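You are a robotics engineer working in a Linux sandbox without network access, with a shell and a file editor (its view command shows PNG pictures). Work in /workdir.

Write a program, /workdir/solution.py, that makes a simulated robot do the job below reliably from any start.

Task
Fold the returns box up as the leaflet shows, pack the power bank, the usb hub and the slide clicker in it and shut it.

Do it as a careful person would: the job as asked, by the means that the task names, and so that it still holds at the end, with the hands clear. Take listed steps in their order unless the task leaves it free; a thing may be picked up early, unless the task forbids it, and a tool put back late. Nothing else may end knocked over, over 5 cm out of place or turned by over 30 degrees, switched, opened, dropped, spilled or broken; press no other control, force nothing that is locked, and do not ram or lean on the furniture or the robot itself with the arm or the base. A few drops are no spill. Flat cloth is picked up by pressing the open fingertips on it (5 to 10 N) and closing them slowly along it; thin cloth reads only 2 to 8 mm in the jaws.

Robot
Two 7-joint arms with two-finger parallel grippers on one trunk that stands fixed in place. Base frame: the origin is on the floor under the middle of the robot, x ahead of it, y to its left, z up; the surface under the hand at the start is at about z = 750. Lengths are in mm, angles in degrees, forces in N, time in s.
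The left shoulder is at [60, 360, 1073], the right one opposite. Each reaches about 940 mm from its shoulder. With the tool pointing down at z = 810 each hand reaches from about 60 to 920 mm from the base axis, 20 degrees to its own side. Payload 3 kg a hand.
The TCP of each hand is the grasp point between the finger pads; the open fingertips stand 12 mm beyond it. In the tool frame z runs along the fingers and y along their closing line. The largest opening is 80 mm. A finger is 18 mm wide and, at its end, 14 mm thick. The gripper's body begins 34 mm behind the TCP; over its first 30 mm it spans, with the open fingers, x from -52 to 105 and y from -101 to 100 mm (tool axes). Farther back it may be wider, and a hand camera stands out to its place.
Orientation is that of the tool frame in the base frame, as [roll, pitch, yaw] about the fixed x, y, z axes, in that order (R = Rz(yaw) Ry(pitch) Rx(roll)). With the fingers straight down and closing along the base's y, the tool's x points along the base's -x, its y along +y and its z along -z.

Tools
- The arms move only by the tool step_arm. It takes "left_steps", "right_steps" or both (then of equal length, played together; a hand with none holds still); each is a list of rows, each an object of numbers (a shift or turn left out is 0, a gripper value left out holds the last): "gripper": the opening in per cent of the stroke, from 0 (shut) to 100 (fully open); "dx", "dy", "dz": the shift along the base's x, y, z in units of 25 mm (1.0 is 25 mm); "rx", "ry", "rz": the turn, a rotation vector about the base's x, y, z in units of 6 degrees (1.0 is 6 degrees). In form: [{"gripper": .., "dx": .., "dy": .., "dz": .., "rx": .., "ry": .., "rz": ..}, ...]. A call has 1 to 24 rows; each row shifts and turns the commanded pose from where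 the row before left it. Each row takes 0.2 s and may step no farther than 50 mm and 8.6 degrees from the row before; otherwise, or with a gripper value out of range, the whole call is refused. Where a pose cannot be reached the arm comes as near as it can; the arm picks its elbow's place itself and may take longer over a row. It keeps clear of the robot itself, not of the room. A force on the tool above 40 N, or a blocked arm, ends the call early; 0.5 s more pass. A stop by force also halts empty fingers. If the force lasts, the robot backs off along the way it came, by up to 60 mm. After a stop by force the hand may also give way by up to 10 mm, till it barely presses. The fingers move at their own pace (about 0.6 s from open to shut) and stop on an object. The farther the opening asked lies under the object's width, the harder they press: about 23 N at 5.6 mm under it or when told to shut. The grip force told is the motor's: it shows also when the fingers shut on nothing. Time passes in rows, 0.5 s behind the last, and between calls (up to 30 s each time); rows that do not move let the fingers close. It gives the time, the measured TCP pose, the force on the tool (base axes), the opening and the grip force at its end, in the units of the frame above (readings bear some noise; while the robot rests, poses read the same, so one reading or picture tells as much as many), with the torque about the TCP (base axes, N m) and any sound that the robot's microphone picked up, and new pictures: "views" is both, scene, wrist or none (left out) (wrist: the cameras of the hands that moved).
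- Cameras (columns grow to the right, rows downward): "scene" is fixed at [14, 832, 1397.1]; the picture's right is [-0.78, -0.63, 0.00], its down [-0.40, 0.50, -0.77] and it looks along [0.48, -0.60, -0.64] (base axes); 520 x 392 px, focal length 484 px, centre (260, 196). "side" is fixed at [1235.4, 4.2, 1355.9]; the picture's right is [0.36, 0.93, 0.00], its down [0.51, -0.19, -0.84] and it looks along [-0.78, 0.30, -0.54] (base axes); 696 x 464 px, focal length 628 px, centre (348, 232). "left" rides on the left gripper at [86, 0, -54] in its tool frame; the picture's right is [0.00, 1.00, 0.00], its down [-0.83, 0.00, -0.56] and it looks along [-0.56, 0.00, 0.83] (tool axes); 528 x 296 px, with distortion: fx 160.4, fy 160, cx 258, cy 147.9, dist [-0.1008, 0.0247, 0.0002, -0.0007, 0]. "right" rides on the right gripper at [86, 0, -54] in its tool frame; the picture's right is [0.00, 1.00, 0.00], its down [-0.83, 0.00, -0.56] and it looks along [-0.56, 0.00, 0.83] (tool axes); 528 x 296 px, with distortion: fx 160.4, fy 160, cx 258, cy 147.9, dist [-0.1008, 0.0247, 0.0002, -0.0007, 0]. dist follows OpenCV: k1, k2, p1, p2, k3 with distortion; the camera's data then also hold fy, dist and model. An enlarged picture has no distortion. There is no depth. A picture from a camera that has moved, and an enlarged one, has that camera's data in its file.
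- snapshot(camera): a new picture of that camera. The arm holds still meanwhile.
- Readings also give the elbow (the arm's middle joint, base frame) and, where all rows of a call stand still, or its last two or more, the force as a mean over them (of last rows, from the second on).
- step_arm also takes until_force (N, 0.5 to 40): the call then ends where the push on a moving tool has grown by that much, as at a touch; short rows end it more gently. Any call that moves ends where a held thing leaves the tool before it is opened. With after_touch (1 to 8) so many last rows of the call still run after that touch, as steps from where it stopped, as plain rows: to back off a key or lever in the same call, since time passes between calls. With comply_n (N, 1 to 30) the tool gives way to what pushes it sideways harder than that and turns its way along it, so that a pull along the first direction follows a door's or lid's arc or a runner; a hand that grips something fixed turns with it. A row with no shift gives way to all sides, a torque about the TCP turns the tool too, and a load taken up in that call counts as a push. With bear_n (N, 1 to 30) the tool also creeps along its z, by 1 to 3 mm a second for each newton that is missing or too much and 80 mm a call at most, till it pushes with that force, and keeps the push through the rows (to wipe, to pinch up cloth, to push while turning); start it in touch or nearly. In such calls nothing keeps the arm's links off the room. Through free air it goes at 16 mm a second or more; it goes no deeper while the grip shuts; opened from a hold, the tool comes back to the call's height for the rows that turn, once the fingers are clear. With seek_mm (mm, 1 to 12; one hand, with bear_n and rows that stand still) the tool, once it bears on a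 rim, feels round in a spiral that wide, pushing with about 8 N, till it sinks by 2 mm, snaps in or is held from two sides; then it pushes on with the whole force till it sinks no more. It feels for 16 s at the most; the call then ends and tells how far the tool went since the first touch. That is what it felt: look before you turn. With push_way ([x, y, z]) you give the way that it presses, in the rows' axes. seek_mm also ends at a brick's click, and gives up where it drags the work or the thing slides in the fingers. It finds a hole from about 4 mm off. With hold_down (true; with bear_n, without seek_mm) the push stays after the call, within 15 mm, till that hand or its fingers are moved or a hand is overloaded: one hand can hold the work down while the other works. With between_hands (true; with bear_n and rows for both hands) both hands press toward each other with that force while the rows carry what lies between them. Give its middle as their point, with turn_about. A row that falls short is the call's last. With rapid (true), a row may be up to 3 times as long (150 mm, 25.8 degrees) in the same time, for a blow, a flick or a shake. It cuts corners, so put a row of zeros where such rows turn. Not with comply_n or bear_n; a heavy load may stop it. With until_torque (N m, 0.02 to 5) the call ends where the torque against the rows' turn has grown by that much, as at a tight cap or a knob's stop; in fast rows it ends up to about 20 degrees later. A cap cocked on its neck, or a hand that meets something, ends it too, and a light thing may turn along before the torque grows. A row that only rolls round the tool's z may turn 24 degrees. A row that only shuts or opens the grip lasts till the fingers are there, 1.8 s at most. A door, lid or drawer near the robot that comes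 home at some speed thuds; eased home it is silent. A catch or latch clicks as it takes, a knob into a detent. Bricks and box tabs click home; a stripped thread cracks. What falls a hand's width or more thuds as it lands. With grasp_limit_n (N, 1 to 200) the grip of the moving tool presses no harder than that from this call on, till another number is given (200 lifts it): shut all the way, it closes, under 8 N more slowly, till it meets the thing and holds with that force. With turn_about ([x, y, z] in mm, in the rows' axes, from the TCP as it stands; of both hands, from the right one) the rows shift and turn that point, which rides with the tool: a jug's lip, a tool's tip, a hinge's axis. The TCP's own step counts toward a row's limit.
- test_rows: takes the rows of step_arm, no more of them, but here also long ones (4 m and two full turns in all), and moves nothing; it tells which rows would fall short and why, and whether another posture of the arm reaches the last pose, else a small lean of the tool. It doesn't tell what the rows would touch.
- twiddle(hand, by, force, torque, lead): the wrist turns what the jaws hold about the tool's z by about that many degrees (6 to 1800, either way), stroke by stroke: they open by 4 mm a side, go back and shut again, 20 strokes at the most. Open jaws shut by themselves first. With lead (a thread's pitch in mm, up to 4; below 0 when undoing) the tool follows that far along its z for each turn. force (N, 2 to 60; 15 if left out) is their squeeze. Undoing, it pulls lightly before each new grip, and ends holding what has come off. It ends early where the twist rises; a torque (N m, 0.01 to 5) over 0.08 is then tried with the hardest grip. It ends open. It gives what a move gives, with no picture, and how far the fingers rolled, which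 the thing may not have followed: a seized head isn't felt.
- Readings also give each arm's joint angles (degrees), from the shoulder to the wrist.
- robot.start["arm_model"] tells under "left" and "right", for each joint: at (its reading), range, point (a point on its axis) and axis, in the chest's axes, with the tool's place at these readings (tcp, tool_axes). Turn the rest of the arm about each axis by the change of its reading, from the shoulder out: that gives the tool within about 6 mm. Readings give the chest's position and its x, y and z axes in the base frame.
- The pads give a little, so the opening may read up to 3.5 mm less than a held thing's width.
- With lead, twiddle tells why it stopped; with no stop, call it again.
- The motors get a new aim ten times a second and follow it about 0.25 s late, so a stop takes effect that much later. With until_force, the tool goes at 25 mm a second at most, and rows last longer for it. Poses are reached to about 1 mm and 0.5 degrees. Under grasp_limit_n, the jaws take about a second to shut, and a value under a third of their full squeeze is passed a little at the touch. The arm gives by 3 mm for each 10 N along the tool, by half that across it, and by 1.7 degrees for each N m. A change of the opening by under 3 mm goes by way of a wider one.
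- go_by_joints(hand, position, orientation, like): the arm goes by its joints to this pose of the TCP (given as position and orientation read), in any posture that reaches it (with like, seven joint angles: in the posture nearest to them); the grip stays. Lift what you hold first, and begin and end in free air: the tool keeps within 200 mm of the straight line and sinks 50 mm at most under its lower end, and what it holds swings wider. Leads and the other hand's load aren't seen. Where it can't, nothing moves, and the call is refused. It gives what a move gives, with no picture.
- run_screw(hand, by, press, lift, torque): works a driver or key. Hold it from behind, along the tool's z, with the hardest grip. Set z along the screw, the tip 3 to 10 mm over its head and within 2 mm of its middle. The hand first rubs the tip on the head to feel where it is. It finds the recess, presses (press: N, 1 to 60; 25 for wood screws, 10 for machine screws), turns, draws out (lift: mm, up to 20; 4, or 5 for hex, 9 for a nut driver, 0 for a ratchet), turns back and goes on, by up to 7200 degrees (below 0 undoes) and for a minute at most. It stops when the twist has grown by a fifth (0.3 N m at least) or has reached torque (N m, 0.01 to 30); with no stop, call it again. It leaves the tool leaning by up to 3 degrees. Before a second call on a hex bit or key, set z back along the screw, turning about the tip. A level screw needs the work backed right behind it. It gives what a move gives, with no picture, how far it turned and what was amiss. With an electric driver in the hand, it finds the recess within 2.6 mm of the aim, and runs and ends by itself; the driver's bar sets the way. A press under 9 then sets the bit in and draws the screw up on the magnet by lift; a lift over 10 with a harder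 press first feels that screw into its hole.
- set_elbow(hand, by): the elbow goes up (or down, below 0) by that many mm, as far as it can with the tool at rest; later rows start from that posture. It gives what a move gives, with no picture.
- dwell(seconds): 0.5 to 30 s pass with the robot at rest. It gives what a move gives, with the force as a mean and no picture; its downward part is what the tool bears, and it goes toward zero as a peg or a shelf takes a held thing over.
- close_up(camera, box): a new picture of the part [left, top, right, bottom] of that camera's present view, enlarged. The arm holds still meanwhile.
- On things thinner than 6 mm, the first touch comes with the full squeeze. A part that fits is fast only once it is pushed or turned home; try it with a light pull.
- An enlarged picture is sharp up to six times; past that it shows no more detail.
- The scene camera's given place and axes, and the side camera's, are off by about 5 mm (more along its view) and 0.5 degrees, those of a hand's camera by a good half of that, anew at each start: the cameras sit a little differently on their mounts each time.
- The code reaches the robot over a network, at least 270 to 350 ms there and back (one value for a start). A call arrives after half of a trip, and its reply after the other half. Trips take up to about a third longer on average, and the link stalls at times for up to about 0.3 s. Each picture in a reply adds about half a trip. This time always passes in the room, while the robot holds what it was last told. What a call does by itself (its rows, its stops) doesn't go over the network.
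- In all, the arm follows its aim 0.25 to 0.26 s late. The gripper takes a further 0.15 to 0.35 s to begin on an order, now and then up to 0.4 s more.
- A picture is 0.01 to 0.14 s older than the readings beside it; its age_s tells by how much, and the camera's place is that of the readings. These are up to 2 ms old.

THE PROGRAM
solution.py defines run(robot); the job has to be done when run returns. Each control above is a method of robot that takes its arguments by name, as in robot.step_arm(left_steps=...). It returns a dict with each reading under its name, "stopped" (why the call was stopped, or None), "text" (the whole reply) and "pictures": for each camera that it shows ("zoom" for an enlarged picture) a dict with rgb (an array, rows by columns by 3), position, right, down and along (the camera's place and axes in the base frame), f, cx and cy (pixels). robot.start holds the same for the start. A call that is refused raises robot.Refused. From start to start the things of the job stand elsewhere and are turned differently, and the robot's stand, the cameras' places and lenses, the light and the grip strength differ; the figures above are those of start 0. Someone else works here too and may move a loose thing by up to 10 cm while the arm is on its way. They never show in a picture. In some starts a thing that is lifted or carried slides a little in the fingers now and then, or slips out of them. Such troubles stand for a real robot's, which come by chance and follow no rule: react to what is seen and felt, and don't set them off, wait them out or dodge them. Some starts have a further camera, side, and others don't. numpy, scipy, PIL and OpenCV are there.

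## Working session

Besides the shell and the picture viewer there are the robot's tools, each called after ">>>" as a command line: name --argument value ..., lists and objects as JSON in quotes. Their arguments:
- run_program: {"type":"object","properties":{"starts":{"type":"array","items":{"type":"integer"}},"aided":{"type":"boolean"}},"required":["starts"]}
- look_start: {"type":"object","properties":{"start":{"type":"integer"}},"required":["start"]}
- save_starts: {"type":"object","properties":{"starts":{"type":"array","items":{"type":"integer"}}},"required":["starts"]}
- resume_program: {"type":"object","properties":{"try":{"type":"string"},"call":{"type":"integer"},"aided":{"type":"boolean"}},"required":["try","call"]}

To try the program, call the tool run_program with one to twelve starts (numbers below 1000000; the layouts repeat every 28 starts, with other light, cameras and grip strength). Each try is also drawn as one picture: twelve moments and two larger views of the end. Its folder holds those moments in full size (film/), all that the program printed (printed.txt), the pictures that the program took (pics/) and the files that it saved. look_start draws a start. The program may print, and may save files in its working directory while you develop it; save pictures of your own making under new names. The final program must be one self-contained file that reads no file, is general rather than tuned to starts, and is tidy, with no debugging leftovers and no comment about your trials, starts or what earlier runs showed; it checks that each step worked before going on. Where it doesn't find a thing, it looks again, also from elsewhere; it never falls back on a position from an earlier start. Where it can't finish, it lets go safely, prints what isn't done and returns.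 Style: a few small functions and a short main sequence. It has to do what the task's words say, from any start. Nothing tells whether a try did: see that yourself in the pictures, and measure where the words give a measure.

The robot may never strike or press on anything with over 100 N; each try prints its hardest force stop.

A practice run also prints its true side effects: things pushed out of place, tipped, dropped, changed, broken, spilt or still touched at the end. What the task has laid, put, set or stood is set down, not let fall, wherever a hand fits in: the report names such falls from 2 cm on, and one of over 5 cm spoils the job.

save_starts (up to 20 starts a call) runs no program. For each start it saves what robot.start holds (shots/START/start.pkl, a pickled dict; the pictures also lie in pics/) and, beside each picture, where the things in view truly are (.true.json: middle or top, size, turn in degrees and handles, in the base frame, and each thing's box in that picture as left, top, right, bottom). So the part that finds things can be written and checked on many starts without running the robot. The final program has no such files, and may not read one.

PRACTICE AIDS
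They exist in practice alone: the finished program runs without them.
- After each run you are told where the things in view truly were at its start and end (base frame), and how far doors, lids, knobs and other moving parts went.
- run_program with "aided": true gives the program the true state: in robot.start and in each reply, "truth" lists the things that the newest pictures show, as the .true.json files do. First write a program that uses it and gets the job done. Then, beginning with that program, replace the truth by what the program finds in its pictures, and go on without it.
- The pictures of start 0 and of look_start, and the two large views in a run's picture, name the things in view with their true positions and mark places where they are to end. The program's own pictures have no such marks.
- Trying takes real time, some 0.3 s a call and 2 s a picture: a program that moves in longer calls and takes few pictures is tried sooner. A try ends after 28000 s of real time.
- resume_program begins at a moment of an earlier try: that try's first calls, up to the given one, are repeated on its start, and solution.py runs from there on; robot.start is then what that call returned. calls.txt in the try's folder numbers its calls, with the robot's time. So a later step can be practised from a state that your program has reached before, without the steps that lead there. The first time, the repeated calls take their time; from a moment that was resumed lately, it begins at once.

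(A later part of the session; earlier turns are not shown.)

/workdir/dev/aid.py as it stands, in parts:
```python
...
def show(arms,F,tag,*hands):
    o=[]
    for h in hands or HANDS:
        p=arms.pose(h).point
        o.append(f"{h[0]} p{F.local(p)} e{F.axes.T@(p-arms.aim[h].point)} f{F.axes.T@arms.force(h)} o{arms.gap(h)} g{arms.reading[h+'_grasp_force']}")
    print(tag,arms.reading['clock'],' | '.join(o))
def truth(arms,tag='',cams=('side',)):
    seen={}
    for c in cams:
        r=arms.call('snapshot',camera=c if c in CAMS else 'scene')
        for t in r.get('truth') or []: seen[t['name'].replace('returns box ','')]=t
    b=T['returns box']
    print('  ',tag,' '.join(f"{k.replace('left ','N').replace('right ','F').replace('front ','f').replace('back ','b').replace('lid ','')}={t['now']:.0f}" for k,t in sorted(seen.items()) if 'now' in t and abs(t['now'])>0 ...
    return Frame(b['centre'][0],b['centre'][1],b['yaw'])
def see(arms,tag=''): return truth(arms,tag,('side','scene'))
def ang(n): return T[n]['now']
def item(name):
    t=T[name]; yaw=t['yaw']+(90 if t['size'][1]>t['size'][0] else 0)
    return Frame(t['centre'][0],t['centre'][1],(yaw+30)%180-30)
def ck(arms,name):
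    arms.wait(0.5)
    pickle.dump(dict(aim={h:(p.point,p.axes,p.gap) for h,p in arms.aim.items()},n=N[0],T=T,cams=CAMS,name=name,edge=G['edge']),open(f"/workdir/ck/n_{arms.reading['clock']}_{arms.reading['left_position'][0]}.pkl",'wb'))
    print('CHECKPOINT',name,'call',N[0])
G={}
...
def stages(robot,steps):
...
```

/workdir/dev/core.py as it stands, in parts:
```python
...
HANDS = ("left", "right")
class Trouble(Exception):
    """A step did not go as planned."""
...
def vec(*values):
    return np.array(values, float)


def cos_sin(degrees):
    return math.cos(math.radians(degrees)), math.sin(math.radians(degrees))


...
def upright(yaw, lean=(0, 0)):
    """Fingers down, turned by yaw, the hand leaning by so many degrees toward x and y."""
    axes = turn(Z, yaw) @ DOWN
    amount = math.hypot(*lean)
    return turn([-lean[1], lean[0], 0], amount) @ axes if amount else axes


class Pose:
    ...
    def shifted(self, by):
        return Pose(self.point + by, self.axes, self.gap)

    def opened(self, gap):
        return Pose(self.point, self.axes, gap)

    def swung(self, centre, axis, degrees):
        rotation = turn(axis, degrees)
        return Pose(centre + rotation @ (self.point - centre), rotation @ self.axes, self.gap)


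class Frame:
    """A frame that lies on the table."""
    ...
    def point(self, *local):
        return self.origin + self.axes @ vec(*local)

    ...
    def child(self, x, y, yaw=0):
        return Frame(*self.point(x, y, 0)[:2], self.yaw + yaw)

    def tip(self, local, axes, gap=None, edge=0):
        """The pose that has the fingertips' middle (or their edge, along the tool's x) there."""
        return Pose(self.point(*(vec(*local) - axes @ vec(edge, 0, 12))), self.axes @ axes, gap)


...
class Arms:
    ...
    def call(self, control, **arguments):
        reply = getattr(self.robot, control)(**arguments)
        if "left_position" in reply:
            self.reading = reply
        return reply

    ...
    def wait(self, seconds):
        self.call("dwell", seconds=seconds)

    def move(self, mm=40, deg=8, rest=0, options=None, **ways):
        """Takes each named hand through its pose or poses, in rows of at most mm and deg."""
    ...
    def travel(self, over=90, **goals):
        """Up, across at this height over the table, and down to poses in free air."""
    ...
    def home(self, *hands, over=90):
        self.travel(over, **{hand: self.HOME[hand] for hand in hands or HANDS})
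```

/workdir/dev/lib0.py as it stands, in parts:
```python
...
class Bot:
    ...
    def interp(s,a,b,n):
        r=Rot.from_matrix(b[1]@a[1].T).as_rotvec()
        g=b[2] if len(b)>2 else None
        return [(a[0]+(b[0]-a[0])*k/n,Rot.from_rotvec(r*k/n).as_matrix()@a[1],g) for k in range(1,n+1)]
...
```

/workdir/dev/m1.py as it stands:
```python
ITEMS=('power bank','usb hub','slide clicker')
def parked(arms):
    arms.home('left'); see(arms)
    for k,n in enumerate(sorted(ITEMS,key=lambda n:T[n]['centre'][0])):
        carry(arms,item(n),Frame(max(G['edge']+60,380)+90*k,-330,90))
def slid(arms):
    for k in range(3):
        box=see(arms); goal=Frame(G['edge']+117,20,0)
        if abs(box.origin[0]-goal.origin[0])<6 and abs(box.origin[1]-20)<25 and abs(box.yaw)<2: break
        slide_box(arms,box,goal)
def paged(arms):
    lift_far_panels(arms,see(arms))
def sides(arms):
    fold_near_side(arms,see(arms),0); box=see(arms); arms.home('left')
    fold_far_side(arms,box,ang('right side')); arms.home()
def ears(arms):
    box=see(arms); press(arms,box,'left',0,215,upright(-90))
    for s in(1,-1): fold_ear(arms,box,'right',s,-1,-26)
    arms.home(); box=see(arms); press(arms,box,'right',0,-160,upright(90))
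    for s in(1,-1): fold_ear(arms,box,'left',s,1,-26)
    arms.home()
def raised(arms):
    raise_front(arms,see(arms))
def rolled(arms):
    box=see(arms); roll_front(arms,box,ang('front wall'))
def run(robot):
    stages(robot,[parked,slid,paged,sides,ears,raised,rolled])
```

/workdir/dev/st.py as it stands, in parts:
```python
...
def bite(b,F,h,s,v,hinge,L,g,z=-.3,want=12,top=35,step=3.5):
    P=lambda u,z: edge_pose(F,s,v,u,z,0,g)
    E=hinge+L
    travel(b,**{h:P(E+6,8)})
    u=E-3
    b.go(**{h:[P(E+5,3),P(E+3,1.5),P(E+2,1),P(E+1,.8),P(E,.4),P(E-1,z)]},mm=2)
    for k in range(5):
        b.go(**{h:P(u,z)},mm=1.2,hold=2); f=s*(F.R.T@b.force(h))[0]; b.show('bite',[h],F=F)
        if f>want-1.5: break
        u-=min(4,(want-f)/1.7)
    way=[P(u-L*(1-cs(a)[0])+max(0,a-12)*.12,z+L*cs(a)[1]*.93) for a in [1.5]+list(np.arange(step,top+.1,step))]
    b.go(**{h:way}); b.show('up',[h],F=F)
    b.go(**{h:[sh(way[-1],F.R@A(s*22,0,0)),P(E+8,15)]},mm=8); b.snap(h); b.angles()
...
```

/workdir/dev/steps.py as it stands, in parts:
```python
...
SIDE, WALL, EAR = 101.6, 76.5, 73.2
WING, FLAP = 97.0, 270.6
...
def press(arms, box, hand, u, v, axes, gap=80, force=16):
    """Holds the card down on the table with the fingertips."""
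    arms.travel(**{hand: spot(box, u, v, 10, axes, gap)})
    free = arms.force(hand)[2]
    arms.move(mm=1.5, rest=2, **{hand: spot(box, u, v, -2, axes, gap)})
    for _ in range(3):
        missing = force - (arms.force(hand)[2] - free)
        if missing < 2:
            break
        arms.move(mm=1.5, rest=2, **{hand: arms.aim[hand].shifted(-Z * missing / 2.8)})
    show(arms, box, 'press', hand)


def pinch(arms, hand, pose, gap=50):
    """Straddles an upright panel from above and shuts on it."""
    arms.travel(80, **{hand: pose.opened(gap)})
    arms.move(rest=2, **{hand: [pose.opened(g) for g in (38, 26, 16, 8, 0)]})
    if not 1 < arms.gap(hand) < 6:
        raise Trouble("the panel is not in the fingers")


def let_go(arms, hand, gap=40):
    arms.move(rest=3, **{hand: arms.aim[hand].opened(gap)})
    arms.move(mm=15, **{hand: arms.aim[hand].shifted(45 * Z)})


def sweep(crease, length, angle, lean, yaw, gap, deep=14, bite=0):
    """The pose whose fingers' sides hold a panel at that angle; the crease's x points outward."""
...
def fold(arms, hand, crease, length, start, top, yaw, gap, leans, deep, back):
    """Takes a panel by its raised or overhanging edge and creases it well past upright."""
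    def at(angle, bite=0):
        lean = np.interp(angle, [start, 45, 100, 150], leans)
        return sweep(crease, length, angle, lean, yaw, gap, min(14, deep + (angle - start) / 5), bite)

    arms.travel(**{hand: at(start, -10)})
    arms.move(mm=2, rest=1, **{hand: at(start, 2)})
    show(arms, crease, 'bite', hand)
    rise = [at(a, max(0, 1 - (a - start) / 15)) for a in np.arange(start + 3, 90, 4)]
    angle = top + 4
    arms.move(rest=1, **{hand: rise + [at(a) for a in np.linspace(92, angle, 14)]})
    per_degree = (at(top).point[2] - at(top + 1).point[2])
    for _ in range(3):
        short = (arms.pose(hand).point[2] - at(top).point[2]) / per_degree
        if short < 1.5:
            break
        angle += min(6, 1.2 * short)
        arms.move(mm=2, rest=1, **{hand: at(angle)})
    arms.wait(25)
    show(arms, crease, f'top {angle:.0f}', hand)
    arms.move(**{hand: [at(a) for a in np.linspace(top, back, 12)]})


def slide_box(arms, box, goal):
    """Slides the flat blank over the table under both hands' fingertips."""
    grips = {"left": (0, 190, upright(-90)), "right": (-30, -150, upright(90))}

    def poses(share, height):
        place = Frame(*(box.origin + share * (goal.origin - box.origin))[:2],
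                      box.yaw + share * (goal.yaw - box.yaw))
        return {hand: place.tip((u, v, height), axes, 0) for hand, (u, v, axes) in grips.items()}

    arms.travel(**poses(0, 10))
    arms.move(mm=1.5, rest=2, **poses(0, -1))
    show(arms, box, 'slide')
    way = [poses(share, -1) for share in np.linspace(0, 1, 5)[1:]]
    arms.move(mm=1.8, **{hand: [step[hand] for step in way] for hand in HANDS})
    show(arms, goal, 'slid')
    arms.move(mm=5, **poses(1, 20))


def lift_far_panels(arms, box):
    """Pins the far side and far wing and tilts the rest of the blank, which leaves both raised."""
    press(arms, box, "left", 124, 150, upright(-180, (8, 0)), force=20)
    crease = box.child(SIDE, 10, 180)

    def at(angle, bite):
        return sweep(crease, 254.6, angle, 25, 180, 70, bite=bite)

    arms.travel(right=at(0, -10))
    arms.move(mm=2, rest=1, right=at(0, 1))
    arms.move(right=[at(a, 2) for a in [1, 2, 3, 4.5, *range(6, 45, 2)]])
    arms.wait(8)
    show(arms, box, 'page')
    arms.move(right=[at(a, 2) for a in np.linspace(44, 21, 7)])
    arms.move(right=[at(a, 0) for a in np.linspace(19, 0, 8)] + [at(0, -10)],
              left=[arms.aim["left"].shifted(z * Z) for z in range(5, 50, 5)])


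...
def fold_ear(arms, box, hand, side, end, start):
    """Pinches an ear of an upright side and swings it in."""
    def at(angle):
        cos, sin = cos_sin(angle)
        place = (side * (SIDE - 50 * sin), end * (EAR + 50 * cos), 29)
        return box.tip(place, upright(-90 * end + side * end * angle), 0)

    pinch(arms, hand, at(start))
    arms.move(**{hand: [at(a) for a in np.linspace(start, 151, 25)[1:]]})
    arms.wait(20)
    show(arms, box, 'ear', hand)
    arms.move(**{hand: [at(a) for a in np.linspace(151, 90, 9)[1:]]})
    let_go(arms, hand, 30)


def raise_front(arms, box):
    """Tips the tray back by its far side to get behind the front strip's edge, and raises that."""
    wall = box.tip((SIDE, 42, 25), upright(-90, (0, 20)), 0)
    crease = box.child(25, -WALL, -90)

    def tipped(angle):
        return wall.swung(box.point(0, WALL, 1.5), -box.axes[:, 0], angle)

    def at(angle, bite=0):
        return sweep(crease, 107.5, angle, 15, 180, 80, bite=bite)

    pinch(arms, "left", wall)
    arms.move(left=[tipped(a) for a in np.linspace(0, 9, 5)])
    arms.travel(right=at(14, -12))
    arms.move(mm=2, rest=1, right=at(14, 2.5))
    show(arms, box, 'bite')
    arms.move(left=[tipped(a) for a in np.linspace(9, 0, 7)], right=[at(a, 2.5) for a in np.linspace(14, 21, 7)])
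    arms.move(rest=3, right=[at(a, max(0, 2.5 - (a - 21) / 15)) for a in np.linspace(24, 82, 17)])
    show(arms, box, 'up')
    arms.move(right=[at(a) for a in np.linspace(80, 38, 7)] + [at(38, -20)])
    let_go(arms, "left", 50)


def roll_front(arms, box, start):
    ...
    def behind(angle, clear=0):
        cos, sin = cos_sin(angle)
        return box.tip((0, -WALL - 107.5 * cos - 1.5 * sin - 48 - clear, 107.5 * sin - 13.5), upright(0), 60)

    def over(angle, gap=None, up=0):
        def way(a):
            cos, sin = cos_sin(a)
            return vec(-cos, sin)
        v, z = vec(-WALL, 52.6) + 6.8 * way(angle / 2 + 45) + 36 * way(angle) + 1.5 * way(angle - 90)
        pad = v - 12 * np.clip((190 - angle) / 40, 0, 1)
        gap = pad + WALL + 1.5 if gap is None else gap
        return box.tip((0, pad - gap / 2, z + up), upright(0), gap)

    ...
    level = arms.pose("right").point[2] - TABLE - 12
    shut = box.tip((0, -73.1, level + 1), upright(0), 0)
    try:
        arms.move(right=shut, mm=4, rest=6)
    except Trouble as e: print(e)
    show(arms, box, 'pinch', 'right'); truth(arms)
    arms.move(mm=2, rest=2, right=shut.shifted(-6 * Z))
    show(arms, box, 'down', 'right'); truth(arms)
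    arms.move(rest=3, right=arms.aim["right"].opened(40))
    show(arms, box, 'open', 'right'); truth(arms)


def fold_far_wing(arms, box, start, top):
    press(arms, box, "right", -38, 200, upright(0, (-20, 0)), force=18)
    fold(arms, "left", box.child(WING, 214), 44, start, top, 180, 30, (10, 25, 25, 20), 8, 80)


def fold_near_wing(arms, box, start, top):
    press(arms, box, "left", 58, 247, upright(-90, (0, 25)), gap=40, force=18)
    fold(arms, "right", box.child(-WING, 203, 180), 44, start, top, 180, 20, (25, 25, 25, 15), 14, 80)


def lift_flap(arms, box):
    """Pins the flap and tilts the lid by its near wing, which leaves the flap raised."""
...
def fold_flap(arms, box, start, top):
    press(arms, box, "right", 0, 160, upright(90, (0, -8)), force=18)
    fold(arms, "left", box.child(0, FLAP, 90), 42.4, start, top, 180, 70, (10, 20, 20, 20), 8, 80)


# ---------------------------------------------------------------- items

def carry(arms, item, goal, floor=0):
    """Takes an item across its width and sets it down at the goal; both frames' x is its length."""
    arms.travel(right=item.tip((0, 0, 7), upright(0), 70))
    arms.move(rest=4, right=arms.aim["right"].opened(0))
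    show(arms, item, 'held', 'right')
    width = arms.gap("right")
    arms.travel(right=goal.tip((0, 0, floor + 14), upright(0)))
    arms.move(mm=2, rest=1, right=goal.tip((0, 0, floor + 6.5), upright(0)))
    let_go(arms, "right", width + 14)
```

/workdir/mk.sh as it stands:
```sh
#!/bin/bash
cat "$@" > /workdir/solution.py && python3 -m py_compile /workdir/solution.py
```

>>> resume_program --try "040_start11" --call 166 --aided true

```text
start 11: the program ran to its end; ended at 529 s after 8 calls; force stops 2, the hardest at 40 N; side effects: returns box back is still touched; picture: runs/041_start11/film.png
truly, at the start (base frame, mm): returns box middle [575.0, 242.0, 751.0], turned 15.0 degrees; power bank middle [444.0, -135.0, 760.0], turned 85.0 degrees; returns box inside top [575.0, 244.0, 753.0], turned 15.0 degrees; usb hub middle [739.0, -1.0, 759.0], turned -53.0 degrees; slide clicker middle [638.0, -137.0, 760.0], turned 76.0 degrees; returns box left side middle [453.0, 209.0, 751.0], turned to 0.0 degrees (shut 90.0, open 0.0); returns box left back ear middle [426.0, 307.0, 751.0], turned to 0.0 degrees (shut 90.0, open 0.0); returns box back wall middle [548.0, 341.0, 751.0], turned to -0.0 degrees (shut 90.0, open 0.0); returns box left front ear middle [480.0, 110.0, 751.0], turned to -0.0 degrees (shut 90.0, open 0.0); returns box front wall middle [602.0, 144.0, 751.0], turned to -0.0 degrees (shut 90.0, open 0.0); returns box left lid wing middle [409.0, 407.0, 751.0], turned to 0.0 degrees (shut 90.0, open 0.0); returns box wall top middle [610.0, 116.0, 751.0], turned to -0.0 degrees (shut 90.0, open 0.0); returns box lid middle [522.0, 434.0, 751.0], turned to 0.0 degrees (shut 90.0, open 0.0); returns box inner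 wall middle [617.0, 88.0, 751.0], turned to -0.0 degrees (shut 90.0, open 0.0); returns box right side middle [698.0, 276.0, 751.0], turned to 0.0 degrees (shut 90.0, open 0.0); returns box right back ear middle [671.0, 374.0, 751.0], turned to 0.0 degrees (shut 90.0, open 0.0)
truly, at the end (base frame, mm): returns box middle [511.0, 61.0, 751.0], turned 4.0 degrees; power bank middle [428.0, -331.0, 760.0], turned 180.0 degrees; returns box inside top [511.0, 63.0, 753.0], turned 4.0 degrees; usb hub middle [607.0, -331.0, 759.0], turned -90.0 degrees; slide clicker middle [518.0, -330.0, 760.0], turned -180.0 degrees; returns box back wall middle [503.0, 163.0, 751.0], turned to -0.0 degrees (shut 90.0, open 0.0); returns box inner wall middle [524.0, -98.0, 752.0], turned to 0.0 degrees (shut 90.0, open 0.0); returns box lid middle [496.0, 260.0, 751.0], turned to 0.0 degrees (shut 90.0, open 0.0); returns box wall top middle [521.0, -69.0, 752.0], turned to -0.0 degrees (shut 90.0, open 0.0); returns box right back ear middle [630.0, 173.0, 752.0], turned to 0.0 degrees (shut 90.0, open 0.0); returns box left back ear middle [377.0, 153.0, 754.0], turned to -0.0 degrees (shut 90.0, open 0.0); returns box front wall middle [519.0, -41.0, 752.0], turned to 0.0 degrees (shut 90.0, open 0.0); returns box right lid wing middle [612.0, 272.0, 752.0], turned to 0.1 degrees (shut 90.0, open 0.0); returns box left lid wing middle [379.0, 254.0, 752.0], turned to 0.3 degrees (shut 90.0, open 0.0); returns box right side middle [638.0, 71.0, 752.0], turned to 0.2 degrees (shut 90.0, open 0.0); returns box left side middle [384.0, 52.0, 754.0], turned to 4.9 degrees (shut 90.0, open 0.0)
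truly, parts that move: returns box left side turns from 90 (shut) to 0 (open) degrees: 0 at the start, 0 to 4.9 on the way, 4.9 at the end; returns box left back ear turns from 90 (shut) to 0 (open) degrees: 0 at the start, 0 to 0 on the way, -0 at the end; returns box back wall turns from 90 (shut) to 0 (open) degrees: -0 at the start, -0 to 0.1 on the way, -0 at the end; returns box left front ear turns from 90 (shut) to 0 (open) degrees: -0 at the start, -0 to -0 on the way, -0 at the end; returns box front wall turns from 90 (shut) to 0 (open) degrees: -0 at the start, -0 to 0.1 on the way, 0 at the end; returns box left lid wing turns from 90 (shut) to 0 (open) degrees: 0 at the start, 0 to 0.4 on the way, 0.3 at the end; returns box wall top turns from 90 (shut) to 0 (open) degrees: -0 at the start, -0.1 to -0 on the way, -0 at the end; returns box lid turns from 90 (shut) to 0 (open) degrees: 0 at the start, 0 to 0 on the way, 0 at the end
resume raised 13.1
    Nside=5 [510, 62, 752] 4.0 0
press 522.8 l p[  0.4 105.8  16.8] e[ 0.4 -0.6  4.9] f[-3.2  1.3 15.3] o79.8 g1.2
TROUBLE in rolled stopped in row 19 (right hand): the force on the tool passed its limit at 40 N (the readings are from after the stop); the commanded pose is now the measured one
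    Nside=5 [511, 61, 751] 4.0 0
at 527.5 l p[ -0.3 106.7  17.2] e[0. 0. 0.] f[-0.  -0.3  0. ] o79.7 g0.0 | r p[  -2.2 -238.3   14.3] e[0. 0. 0.] f[ 0.9 -0.1  1.4] o60.1 g0.0
```

```bash
cd /workdir; python3 - <<'EOF'
s=open('dev/steps.py').read()
s=s.replace('''# ---------------------------------------------------------------- items''','''def raise_lid(arms, box):
    """Lifts the lid by its flap, which leaves it standing clear of the table."""
    flap = box.tip((0, FLAP - 2, 22), upright(-180), 0)

    def at(angle):
        return flap.swung(box.point(0, WALL, 1.5), box.axes[:, 0], angle)

    pinch(arms, "left", flap, 60)
    arms.move(rest=10, left=[at(a) for a in np.linspace(0, 42, 15)])
    show(arms, box, 'lid', 'left'); truth(arms)
    arms.move(left=[at(a) for a in np.linspace(42, 17, 7)])
    let_go(arms, "left", 60)


def shut_lid(arms, box, start):
    """Swings back wall and lid up from behind, then the lid over and down."""
    crease = box.child(0, WALL, 90)

    def at(angle, bite=0):
        lean = np.interp(angle, [20, 90, 170], [25, 20, 5])
        if angle < 90:
            return sweep(crease, 195.6, angle, lean, 180, 80, bite=bite)
        return sweep(crease, 144.5, angle, lean, 180, 80, deep=np.interp(angle, [90, 140], [14, 24])).shifted(51.1 * Z)

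    arms.travel(140, left=at(start, -20))
    arms.move(mm=3, left=at(start, 1))
    arms.move(left=[at(a) for a in np.linspace(start, 90, 22)], rest=1)
    show(arms, box, '90', 'left'); truth(arms)
    for a0, a1 in ((90, 130), (130, 150), (150, 165), (165, 175), (175, 181)):
        arms.move(left=[at(a) for a in np.arange(a0 + 2.5, a1 + .1, 2.5)], rest=2)
        show(arms, box, str(a1), 'left'); truth(arms)
    arms.wait(20)
    for z in (5, 10, 20, 60):
        arms.move(mm=5, rest=3, left=at(180).shifted(z * Z)); truth(arms, f'up {z}')


# ---------------------------------------------------------------- items''')
s=s.replace('''    let_go(arms, "right", width + 14)''','''    show(arms, goal, 'set', 'right')
    let_go(arms, "right", width + 7)''')
s=s.replace('''    arms.move(rest=3, right=arms.aim["right"].opened(40))
    show(arms, box, 'open', 'right'); truth(arms)''','''    arms.move(rest=3, right=arms.aim["right"].opened(30))
    show(arms, box, 'open', 'right'); truth(arms)
    if ang('inner wall') + ang('wall top') < 170: raise Trouble('not locked')
    let_go(arms, "right", 30)''')
s=s.replace("    show(arms, box, 'slide')\n","").replace("    show(arms, goal, 'slid')\n","").replace("    show(arms, box, 'press', hand)\n","").replace("    show(arms, crease, 'bite', hand)\n","").replace("    show(arms, box, 'ear', hand)\n","").replace("    show(arms, item, 'held', 'right')\n","").replace("    show(arms, box, 'page')\n","").replace("    show(arms, box, 'bite')\n","").replace("    show(arms, box, 'up')\n","")
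open('dev/steps.py','w').write(s)
s=open('dev/m1.py').read()
s=s.replace('''        slide_box(arms,box,goal)''','''        try: slide_box(arms,box,goal)
        except Trouble as e:
            print('slide',e); arms.move(mm=5,**{h:arms.aim[h].shifted(20*Z) for h in HANDS})''').replace('range(3)','range(5)')
s=s[:s.index('def run')]+'''def wings(arms):
    arms.home(); box=see(arms); fold_far_wing(arms,box,ang('right lid wing'),166); arms.home()
    box=see(arms); fold_near_wing(arms,box,0,166); arms.home()
def flap(arms):
    lift_flap(arms,see(arms)); arms.home()
    box=see(arms); fold_flap(arms,box,ang('lid flap'),172); arms.home()
def packed(arms):
    for n,u in zip(ITEMS,(-53,4,57)):
        box=see(arms); carry(arms,item(n),box.child(u,2,90),3)
    arms.home('right')
def lifted(arms):
    raise_lid(arms,see(arms))
def shut(arms):
    box=see(arms); shut_lid(arms,box,ang('back wall')+.75*ang('lid')); arms.home(over=150); arms.wait(10); see(arms)
def run(robot):
    stages(robot,[parked,slid,paged,sides,ears,raised,rolled,wings,flap,packed,lifted,shut])
'''
open('dev/m1.py','w').write(s)
s=open('dev/aid.py').read()
s=s.replace("print('CHECKPOINT',name,'call',N[0])","print('CK',name,N[0])").replace("if 'now' in t and abs(t['now'])>0.9)","if 'now' in t and abs(t['now']-L.get(k,0))>0.9)").replace("    return Frame(b['centre'][0],b['centre'][1],b['yaw'])","    L.update({k:t['now'] for k,t in seen.items() if 'now' in t and abs(t['now']-L.get(k,0))>0.9})\n    return Frame(b['centre'][0],b['centre'][1],b['yaw'])").replace("T={};","T={}; L={};")
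open('dev/aid.py','w').write(s)
EOF
cat > pr.sh <<'EOF'
#!/bin/sh
# pr.sh RUNPREFIX [from-pattern] [width]
for d in runs/$1*; do echo $d; sed -e "s/'//g" -e 's/\.0,/,/g; s/  */ /g' $d/printed.txt | sed -n "/${2:-.}/,\$p" | cut -c1-${3:-170}; done
EOF
./mk.sh dev/core.py dev/steps.py dev/aid.py dev/m1.py
```

```text
(no output)
```

>>> run_program --starts '[11,9,7]' --aided true

```text
start 11: the program ran to its end; ended at 559 s after 185 calls; force stops 0; side effects: returns box inner is still touched; returns box back is still touched; picture: runs/042_start11/film.png
truly, at the start (base frame, mm): returns box middle [575.0, 242.0, 751.0], turned 15.0 degrees; power bank middle [444.0, -135.0, 760.0], turned 85.0 degrees; returns box inside top [575.0, 244.0, 753.0], turned 15.0 degrees; usb hub middle [739.0, -1.0, 759.0], turned -53.0 degrees; slide clicker middle [638.0, -137.0, 760.0], turned 76.0 degrees; returns box left side middle [453.0, 209.0, 751.0], turned to 0.0 degrees (shut 90.0, open 0.0); returns box left back ear middle [426.0, 307.0, 751.0], turned to 0.0 degrees (shut 90.0, open 0.0); returns box back wall middle [548.0, 341.0, 751.0], turned to -0.0 degrees (shut 90.0, open 0.0); returns box left front ear middle [480.0, 110.0, 751.0], turned to -0.0 degrees (shut 90.0, open 0.0); returns box front wall middle [602.0, 144.0, 751.0], turned to -0.0 degrees (shut 90.0, open 0.0); returns box left lid wing middle [409.0, 407.0, 751.0], turned to 0.0 degrees (shut 90.0, open 0.0); returns box wall top middle [610.0, 116.0, 751.0], turned to -0.0 degrees (shut 90.0, open 0.0); returns box lid middle [522.0, 434.0, 751.0], turned to 0.0 degrees (shut 90.0, open 0.0); returns box inner wall middle [617.0, 88.0, 751.0], turned to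 -0.0 degrees (shut 90.0, open 0.0); returns box right side middle [698.0, 276.0, 751.0], turned to 0.0 degrees (shut 90.0, open 0.0); returns box right back ear middle [671.0, 374.0, 751.0], turned to 0.0 degrees (shut 90.0, open 0.0)
truly, at the end (base frame, mm): returns box middle [496.0, 20.0, 751.0], turned 0.0 degrees; power bank middle [428.0, -330.0, 760.0], turned 180.0 degrees; returns box inside top [496.0, 22.0, 753.0], turned 0.0 degrees; usb hub middle [607.0, -331.0, 759.0], turned -90.0 degrees; slide clicker middle [517.0, -329.0, 760.0], turned -180.0 degrees; returns box wall top middle [495.0, -55.0, 803.0], turned to 84.0 degrees (shut 90.0, open 0.0); returns box back wall middle [496.0, 123.0, 751.0], turned to -0.0 degrees (shut 90.0, open 0.0); returns box inner wall middle [496.0, -36.0, 784.0], turned to 60.2 degrees (shut 90.0, open 0.0); returns box front wall middle [495.0, -58.0, 777.0], turned to 87.4 degrees (shut 90.0, open 0.0); returns box right front ear middle [568.0, -54.0, 777.0], turned to 89.5 degrees (shut 90.0, open 0.0); returns box left front ear middle [423.0, -53.0, 777.0], turned to 89.5 degrees (shut 90.0, open 0.0); returns box right back ear middle [569.0, 93.0, 777.0], turned to 90.4 degrees (shut 90.0, open 0.0); returns box left back ear middle [423.0, 94.0, 777.0], turned to 90.0 degrees (shut 90.0, open 0.0); returns box lid middle [497.0, 220.0, 751.0], turned to 0.0 degrees (shut 90.0, open 0.0); returns box right side middle [597.0, 20.0, 777.0], turned to 90.2 degrees (shut 90.0, open 0.0); returns box left side middle [395.0, 21.0, 777.0], turned to 90.3 degrees (shut 90.0, open 0.0)
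truly, parts that move: returns box left side turns from 90 (shut) to 0 (open) degrees: 0 at the start, 0 to 154.7 on the way, 90.3 at the end; returns box left back ear turns from 90 (shut) to 0 (open) degrees: 0 at the start, -58.9 to 151.2 on the way, 90 at the end; returns box back wall turns from 90 (shut) to 0 (open) degrees: -0 at the start, -1.4 to 8.3 on the way, -0 at the end; returns box left front ear turns from 90 (shut) to 0 (open) degrees: -0 at the start, -57.9 to 150.8 on the way, 89.5 at the end; returns box front wall turns from 90 (shut) to 0 (open) degrees: -0 at the start, -2.1 to 90.5 on the way, 87.4 at the end; returns box left lid wing turns from 90 (shut) to 0 (open) degrees: 0 at the start, 0 to 0.3 on the way, 0.2 at the end; returns box wall top turns from 90 (shut) to 0 (open) degrees: -0 at the start, -0.3 to 98.3 on the way, 84 at the end; returns box lid turns from 90 (shut) to 0 (open) degrees: 0 at the start, -0.1 to 1.7 on the way, 0 at the end
     [575, 242, 751] 15.0 0
set 19.3 r p[ 0.3 -0.6 18.9] e[ 0.3 -0.6  0.4] f[ 0.2 -0.7  2. ] o43.7 g29.1
set 39.1 r p[ 0.1 -0.6 19.1] e[ 0.1 -0.6  0.6] f[0.3 0.7 4. ] o35.4 g29.3
set 57.5 r p[ 0.  -0.2 19. ] e[ 0.  -0.2  0.5] f[-0.   2.1  4.6] o33.3 g28.6
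CK parked 29
     [575, 242, 751] 15.0 0
     [497, 32, 752] 1.0 0
     [485, 21, 752] 0.0 0
CK slid 51
     [485, 21, 752] 0.0 0
CK paged 65
    Nside=1 Fwing=16 Fside=18 [495, 21, 752] 0.0 0
top 161 218.8 r p[-24.4  -0.7  29.1] e[-0.5 -0.7  3.8] f[ 3.2 -0.4  8.4] o70.0 g0.5
    Nbear=-33 Nfear=-32 Nside=92 [497, 20, 751] 0.0 0
top 169 286.6 l p[-20.1  -0.8  31. ] e[ 5.4 -0.8 10.6] f[ 8.2  1.  19.9] o70.0 g0.1
CK sides 102
    Ffear=-20 [495, 20, 751] 0.0 0
    Nfear=89 Ffear=90 [496, 20, 752] 0.0 0
CK ears 151
    Nbear=90 [496, 21, 752] 0.0 0
CK raised 166
    fwall=36 inner wall=1 Fbear=90 Fside=90 wall top=1 [496, 21, 752] 0.0 0
236 547.3 r p[  1.9 -62.6  41.9] e[1.9 0.  4.3] f[ 1.2 -3.8 11.2] o29.3 g4.6
    fwall=90 inner wall=40 Nfear=91 Nside=90 wall top=98 [496, 21, 751] 0.0 0
pinch 550.5 r p[  0.5 -70.6  43.2] e[0.5 2.5 0.3] f[-1.4  2.3  1.4] o17.1 g29.0
    fwall=89 inner wall=64 Nfear=90 wall top=96 [496, 20, 752] 0.0 1
down 552.9 r p[  0.5 -71.   41.8] e[0.5 2.1 4.9] f[-3.1 -0.8 10. ] o17.1 g28.4
     [496, 20, 751] 0.0 0
open 556.7 r p[  0.6 -70.8  44.5] e[0.6 2.3 7.6] f[-0.6  2.4  2.4] o30.3 g1.1
    fwall=87 inner wall=60 wall top=84 [496, 20, 751] 0.0 0
TROUBLE in rolled not locked
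     [496, 20, 751] 0.0 0
at 556.7 l p[  1.7 106.1  16.9] e[ 1.7 -1.3  5. ] f[-1.9 -0.9 17. ] o80.1 g0.2 | r p[  0.6 -69.8  44.5] e[0.6 2.3 7.6] f[-0.6  2.4  2.4] o30.3 g1.1

start 9: the program ran to its end; ended at 44 s after 24 calls; force stops 1, the hardest at 47 N; side effects: slide clicker is still touched; picture: runs/042_start9/film.png
truly, at the start (base frame, mm): returns box middle [448.0, 176.0, 751.0], turned 24.0 degrees; power bank middle [367.0, -133.0, 760.0], turned 86.0 degrees; returns box inside top [447.0, 177.0, 753.0], turned 24.0 degrees; usb hub middle [468.0, -219.0, 759.0], turned -77.0 degrees; slide clicker middle [584.0, -98.0, 760.0], turned -168.0 degrees; returns box right side middle [564.0, 228.0, 751.0], turned to 0.0 degrees (shut 90.0, open 0.0); returns box right back ear middle [521.0, 321.0, 751.0], turned to 0.0 degrees (shut 90.0, open 0.0); returns box back wall middle [406.0, 269.0, 751.0], turned to -0.0 degrees (shut 90.0, open 0.0); returns box right front ear middle [606.0, 135.0, 751.0], turned to -0.0 degrees (shut 90.0, open 0.0); returns box front wall middle [490.0, 83.0, 751.0], turned to -0.0 degrees (shut 90.0, open 0.0); returns box right lid wing middle [470.0, 408.0, 751.0], turned to 0.0 degrees (shut 90.0, open 0.0); returns box inner wall middle [514.0, 31.0, 751.0], turned to -0.0 degrees (shut 90.0, open 0.0); returns box wall top middle [502.0, 56.0, 751.0], turned to -0.0 degrees (shut 90.0, open 0.0); returns box lid middle [365.0, 357.0, 751.0], turned to -0.0 degrees (shut 90.0, open 0.0); returns box left side middle [332.0, 123.0, 751.0], turned to 0.0 degrees (shut 90.0, open 0.0); returns box left front ear middle [375.0, 30.0, 751.0], turned to -0.0 degrees (shut 90.0, open 0.0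)
truly, at the end (base frame, mm): returns box middle [448.0, 176.0, 751.0], turned 24.0 degrees; power bank middle [381.0, -331.0, 760.0], turned 179.0 degrees; returns box inside top [447.0, 177.0, 753.0], turned 24.0 degrees; usb hub middle [469.0, -331.0, 759.0], turned -90.0 degrees; slide clicker middle [559.0, -137.0, 760.0], turned -168.0 degrees; returns box inner wall middle [514.0, 31.0, 751.0], turned to -0.0 degrees (shut 90.0, open 0.0); returns box wall top middle [502.0, 56.0, 751.0], turned to -0.0 degrees (shut 90.0, open 0.0); returns box front wall middle [490.0, 83.0, 751.0], turned to -0.0 degrees (shut 90.0, open 0.0); returns box right front ear middle [606.0, 135.0, 751.0], turned to -0.0 degrees (shut 90.0, open 0.0); returns box left front ear middle [375.0, 30.0, 751.0], turned to -0.0 degrees (shut 90.0, open 0.0); returns box right lid wing middle [470.0, 408.0, 751.0], turned to 0.0 degrees (shut 90.0, open 0.0); returns box lid flap middle [327.0, 441.0, 751.0], turned to 0.0 degrees (shut 90.0, open 0.0); returns box lid middle [365.0, 357.0, 751.0], turned to -0.0 degrees (shut 90.0, open 0.0); returns box right back ear middle [521.0, 321.0, 751.0], turned to 0.0 degrees (shut 90.0, open 0.0); returns box back wall middle [406.0, 269.0, 751.0], turned to -0.0 degrees (shut 90.0, open 0.0); returns box right side middle [564.0, 228.0, 751.0], turned to 0.0 degrees (shut 90.0, open 0.0)
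truly, parts that move: returns box right side turns from 90 (shut) to 0 (open) degrees: 0 at the start, 0 to 0 on the way, 0 at the end; returns box right back ear turns from 90 (shut) to 0 (open) degrees: 0 at the start, 0 to 0 on the way, 0 at the end; returns box back wall turns from 90 (shut) to 0 (open) degrees: -0 at the start, -0 to -0 on the way, -0 at the end; returns box right front ear turns from 90 (shut) to 0 (open) degrees: -0 at the start, -0 to -0 on the way, -0 at the end; returns box front wall turns from 90 (shut) to 0 (open) degrees: -0 at the start, -0 to -0 on the way, -0 at the end; returns box right lid wing turns from 90 (shut) to 0 (open) degrees: 0 at the start, 0 to 0 on the way, 0 at the end; returns box inner wall turns from 90 (shut) to 0 (open) degrees: -0 at the start, -0 to -0 on the way, -0 at the end; returns box wall top turns from 90 (shut) to 0 (open) degrees: -0 at the start, -0 to -0 on the way, -0 at the end
     [448, 176, 751] 24.0 0
set 19.2 r p[-0.5 -0.9 20.5] e[-0.5 -0.9  2. ] f[ 0.3  0.2 -1.6] o43.7 g42.4
set 34.7 r p[-0.   0.1 18.8] e[-0.   0.1  0.3] f[-0.2 -0.1  0.2] o33.3 g41.5
TROUBLE in parked stopped in row 1 (right hand): the force on the tool passed its limit at 47 N (the readings are from after the stop); the commanded pose is now the measured one
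     [448, 176, 751] 24.0 0
at 42.9 l p[ 98.7 289.1 250.2] e[0. 0. 0.] f[ 0.3  0.3 -0.4] o79.9 g0.0 | r p[  14.6 -305.1   31.4] e[0. 0. 0.] f[0.8 0.2 0.6] o70.5 g0.2

start 7: the program ran to its end; ended at 91 s after 55 calls; force stops 0; side effects: none; picture: runs/042_start7/film.png
truly, at the start (base frame, mm): returns box middle [705.0, 333.0, 751.0], turned -4.0 degrees; power bank middle [700.0, 49.0, 760.0], turned 137.0 degrees; returns box inside top [705.0, 335.0, 753.0], turned -4.0 degrees; usb hub middle [683.0, -108.0, 759.0], turned 33.0 degrees; slide clicker middle [798.0, -98.0, 760.0], turned 151.0 degrees; returns box left back ear middle [586.0, 444.0, 751.0], turned to 0.0 degrees (shut 90.0, open 0.0); returns box left side middle [578.0, 343.0, 751.0], turned to 0.0 degrees (shut 90.0, open 0.0); returns box left lid wing middle [604.0, 544.0, 751.0], turned to 0.0 degrees (shut 90.0, open 0.0); returns box back wall middle [713.0, 435.0, 751.0], turned to -0.0 degrees (shut 90.0, open 0.0); returns box left front ear middle [570.0, 241.0, 751.0], turned to -0.0 degrees (shut 90.0, open 0.0); returns box lid middle [720.0, 532.0, 751.0], turned to 0.0 degrees (shut 90.0, open 0.0); returns box front wall middle [697.0, 231.0, 751.0], turned to -0.0 degrees (shut 90.0, open 0.0); returns box lid flap middle [727.0, 624.0, 751.0], turned to 0.0 degrees (shut 90.0, open 0.0); returns box wall top middle [695.0, 202.0, 751.0], turned to -0.0 degrees (shut 90.0, open 0.0); returns box inner wall middle [692.0, 174.0, 751.0], turned to -0.0 degrees (shut 90.0, open 0.0); returns box right back ear middle [839.0, 425.0, 751.0], turned to 0.0 degrees (shut 90.0, open 0.0)
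truly, at the end (base frame, mm): returns box middle [705.0, 333.0, 751.0], turned -4.0 degrees; power bank middle [631.0, -329.0, 760.0], turned 180.0 degrees; returns box inside top [705.0, 335.0, 753.0], turned -4.0 degrees; usb hub middle [630.0, -160.0, 759.0], turned 35.0 degrees; slide clicker middle [721.0, -330.0, 760.0], turned -180.0 degrees; returns box right back ear middle [839.0, 425.0, 751.0], turned to 0.0 degrees (shut 90.0, open 0.0); returns box right lid wing middle [836.0, 526.0, 751.0], turned to 0.0 degrees (shut 90.0, open 0.0); returns box back wall middle [713.0, 435.0, 751.0], turned to -0.0 degrees (shut 90.0, open 0.0); returns box lid middle [720.0, 532.0, 751.0], turned to 0.0 degrees (shut 90.0, open 0.0); returns box inner wall middle [692.0, 174.0, 751.0], turned to -0.0 degrees (shut 90.0, open 0.0); returns box wall top middle [695.0, 202.0, 751.0], turned to -0.0 degrees (shut 90.0, open 0.0); returns box right side middle [831.0, 323.0, 751.0], turned to 0.0 degrees (shut 90.0, open 0.0); returns box front wall middle [697.0, 231.0, 751.0], turned to -0.0 degrees (shut 90.0, open 0.0); returns box lid flap middle [727.0, 624.0, 751.0], turned to 0.0 degrees (shut 90.0, open 0.0); returns box left front ear middle [570.0, 241.0, 751.0], turned to -0.0 degrees (shut 90.0, open 0.0); leaflet middle [1043.0, 371.0, 883.0], turned -96.0 degrees
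truly, parts that move: returns box left back ear turns from 90 (shut) to 0 (open) degrees: 0 at the start, 0 to 0 on the way, 0 at the end; returns box left side turns from 90 (shut) to 0 (open) degrees: 0 at the start, 0 to 0 on the way, 0 at the end; returns box left lid wing turns from 90 (shut) to 0 (open) degrees: 0 at the start, 0 to 0 on the way, 0 at the end; returns box back wall turns from 90 (shut) to 0 (open) degrees: -0 at the start, -0 to -0 on the way, -0 at the end; returns box left front ear turns from 90 (shut) to 0 (open) degrees: -0 at the start, -0 to -0 on the way, -0 at the end; returns box lid turns from 90 (shut) to 0 (open) degrees: 0 at the start, 0 to 0 on the way, 0 at the end; returns box front wall turns from 90 (shut) to 0 (open) degrees: -0 at the start, -0 to -0 on the way, -0 at the end; returns box lid flap turns from 90 (shut) to 0 (open) degrees: 0 at the start, 0 to 0 on the way, 0 at the end
     [705, 333, 751] -4.0 0
set 20.4 r p[ 1.1  0.5 18.3] e[ 1.1  0.5 -0.2] f[-0.2  0.4  0.6] o0.0 g21.3
set 38.4 r p[ 0.9 -1.  19.4] e[ 0.9 -1.   0.9] f[0.6 0.4 1.3] o43.8 g27.3
set 55.1 r p[-0.2 -0.5 18.9] e[-0.2 -0.5  0.4] f[ 0.   0.  -0.4] o35.2 g26.3
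CK parked 29
     [705, 333, 751] -4.0 0
slide right hand out of reach, approached as far as the arm can: row 15 (row 15: the arm is stretched; short by 13.0 mm and 0.0 degrees)
     [705, 333, 751] -4.0 0
slide right hand out of reach, approached as far as the arm can: row 2 (row 2: the arm is stretched; short by 8.0 mm and 0.0 degrees)
     [705, 333, 751] -4.0 0
slide right hand out of reach, approached as far as the arm can: row 2 (row 2: the arm is stretched; short by 10.0 mm and 0.0 degrees)
     [705, 333, 751] -4.0 0
slide right hand out of reach, approached as far as the arm can: row 2 (row 2: the arm is stretched; short by 12.0 mm and 0.0 degrees)
     [705, 333, 751] -4.0 0
slide right hand out of reach, approached as far as the arm can: row 2 (row 2: the arm is stretched; short by 10.0 mm and 0.0 degrees)
CK slid 50
     [705, 333, 751] -4.0 0
TROUBLE in paged left hand out of reach, approached as far as the arm can: row 15 (row 15: the arm is stretched; short by 40.0 mm and 0.0 degrees)
     [705, 333, 751] -4.0 0
at 89.8 l p[113.4 148.8  64.8] e[0. 0. 0.] f[-0.3 -0.9  0.2] o79.8 g0.1 | r p[ -32.6 -158.   158.7] e[0. 0. 0.] f[-0.1  0.3 -0.3] o0.0 g19.5
```

```bash
cd /workdir
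python3 - <<'EOF'
s=open('dev/steps.py').read()
a=s.index("    def over(angle, gap=None, up=0):"); b=s.index("def fold_far_wing")
s=s[:a]+'''    def way(angle):
        cos, sin = cos_sin(angle)
        return vec(-cos, sin)

    def jaws(pad, lean, gap=None):
        """The inner fingertip's edge at pad; without a gap, the outer finger on the front wall."""
        across = way(180 + lean)
        gap = (pad - vec(-WALL - 1.5, 52.6)) @ across if gap is None else gap
        return box.tip((0, *(pad - across * gap / 2)), upright(0, (0, lean)), gap)

    def edge(angle, reach):
        return vec(-WALL, 52.6) + 6.8 * way(min(188, angle / 2 + 75)) + reach * way(angle) + 0.5 * way(angle - 90)

    def over(angle, gap=None, reach=41, lean=20):
        pad = edge(angle, np.interp(angle, [130, 180], [36, reach])) - vec(12 * np.clip((190 - angle) / 40, 0, 1), 0)
        return jaws(pad, np.clip(angle - 195, 0, lean), gap)

    press(arms, box, "left", 0, 150, upright(-90, (0, 15)))
    arms.travel(120, right=behind(start, 8))
    arms.move(right=[behind(a) for a in np.linspace(start, 86, 9)] + [over(a, 64) for a in range(90, 196, 7)], rest=1)
    for lean, reach in ((20, 41), (28, 43), (12, 43)):
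        try:
            arms.move(right=[over(a, g, reach, lean) for a, g in ((202, 64), (209, 60), (216, 56), (223, 51), (231, None), (240, None))], rest=3)
            show(arms, box, '240', 'right'); truth(arms)
            pad = edge(240, reach)
            travel = (pad[0] + 69.5) / cos_sin(lean)[0]
            shut = [jaws(pad - way(180 + lean) * d, lean) for d in np.linspace(0, travel, 6)[1:]]
            arms.move(right=shut + [shut[-1].opened(0)], rest=5)
            show(arms, box, 'pinch', 'right'); truth(arms); print(shut[-1].gap)
            arms.move(right=shut[-1].opened(arms.gap("right") - 1.5), rest=5)
            show(arms, box, 'ease', 'right'); truth(arms)
            arms.move(right=shut[-2::-1], rest=3)
            show(arms, box, 'open', 'right'); truth(arms)
            if ang('inner wall') + ang('wall top') > 170:
                return let_go(arms, "right", 36)
        except Trouble as e:
            print(e); truth(arms)
        arms.move(right=[over(a, g, reach, lean) for a, g in ((235, 50), (223, 56), (209, 62), (195, 64), (180, 64))] + [over(180, 64, 43).shifted(4 * Z)])
    raise Trouble('not locked')


'''+s[b:]
s=s.replace('''(0, 190, upright(-90)), "right": (-30, -150, upright(90))''','''(40, 200, upright(-90)), "right": (-72, -160, upright(90))''').replace("arms.travel(**poses(0, 10))","arms.travel(50, **poses(0, 10))")
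a=s.index("def carry")
s=s[:a]+'''def carry(arms, name, goal, floor=0):
    """Takes an item across its width and sets it down at the goal; both frames' x is its length."""
    for _ in range(4):
        thing = item(name)
        arms.travel(right=thing.tip((0, 0, 32), upright(0), 76))
        arms.call('snapshot', camera='right')
        if np.linalg.norm(item(name).origin - thing.origin) < 4: break
    arms.move(mm=5, right=thing.tip((0, 0, 7), upright(0)), options=dict(until_force=10))
    arms.move(rest=4, right=arms.aim["right"].opened(0))
    width = arms.gap("right")
    arms.travel(right=goal.tip((0, 0, floor + 30), upright(0)))
    arms.move(mm=4, rest=1, right=goal.tip((0, 0, floor + 6.5), upright(0)), options=dict(until_force=12))
    if floor: show(arms, goal, 'set', 'right')
    let_go(arms, "right", width + 6)
'''
open('dev/steps.py','w').write(s)
s=open('dev/m1.py').read()
s=s.replace("carry(arms,item(n),","carry(arms,n,").replace("parked(arms):\n    arms.home('left'); see(arms)","parked(arms):\n    arms.home('left'); see(arms)")
open('dev/m1.py','w').write(s)
EOF
./mk.sh dev/core.py dev/steps.py dev/aid.py dev/m1.py
```

```text
(no output)
```

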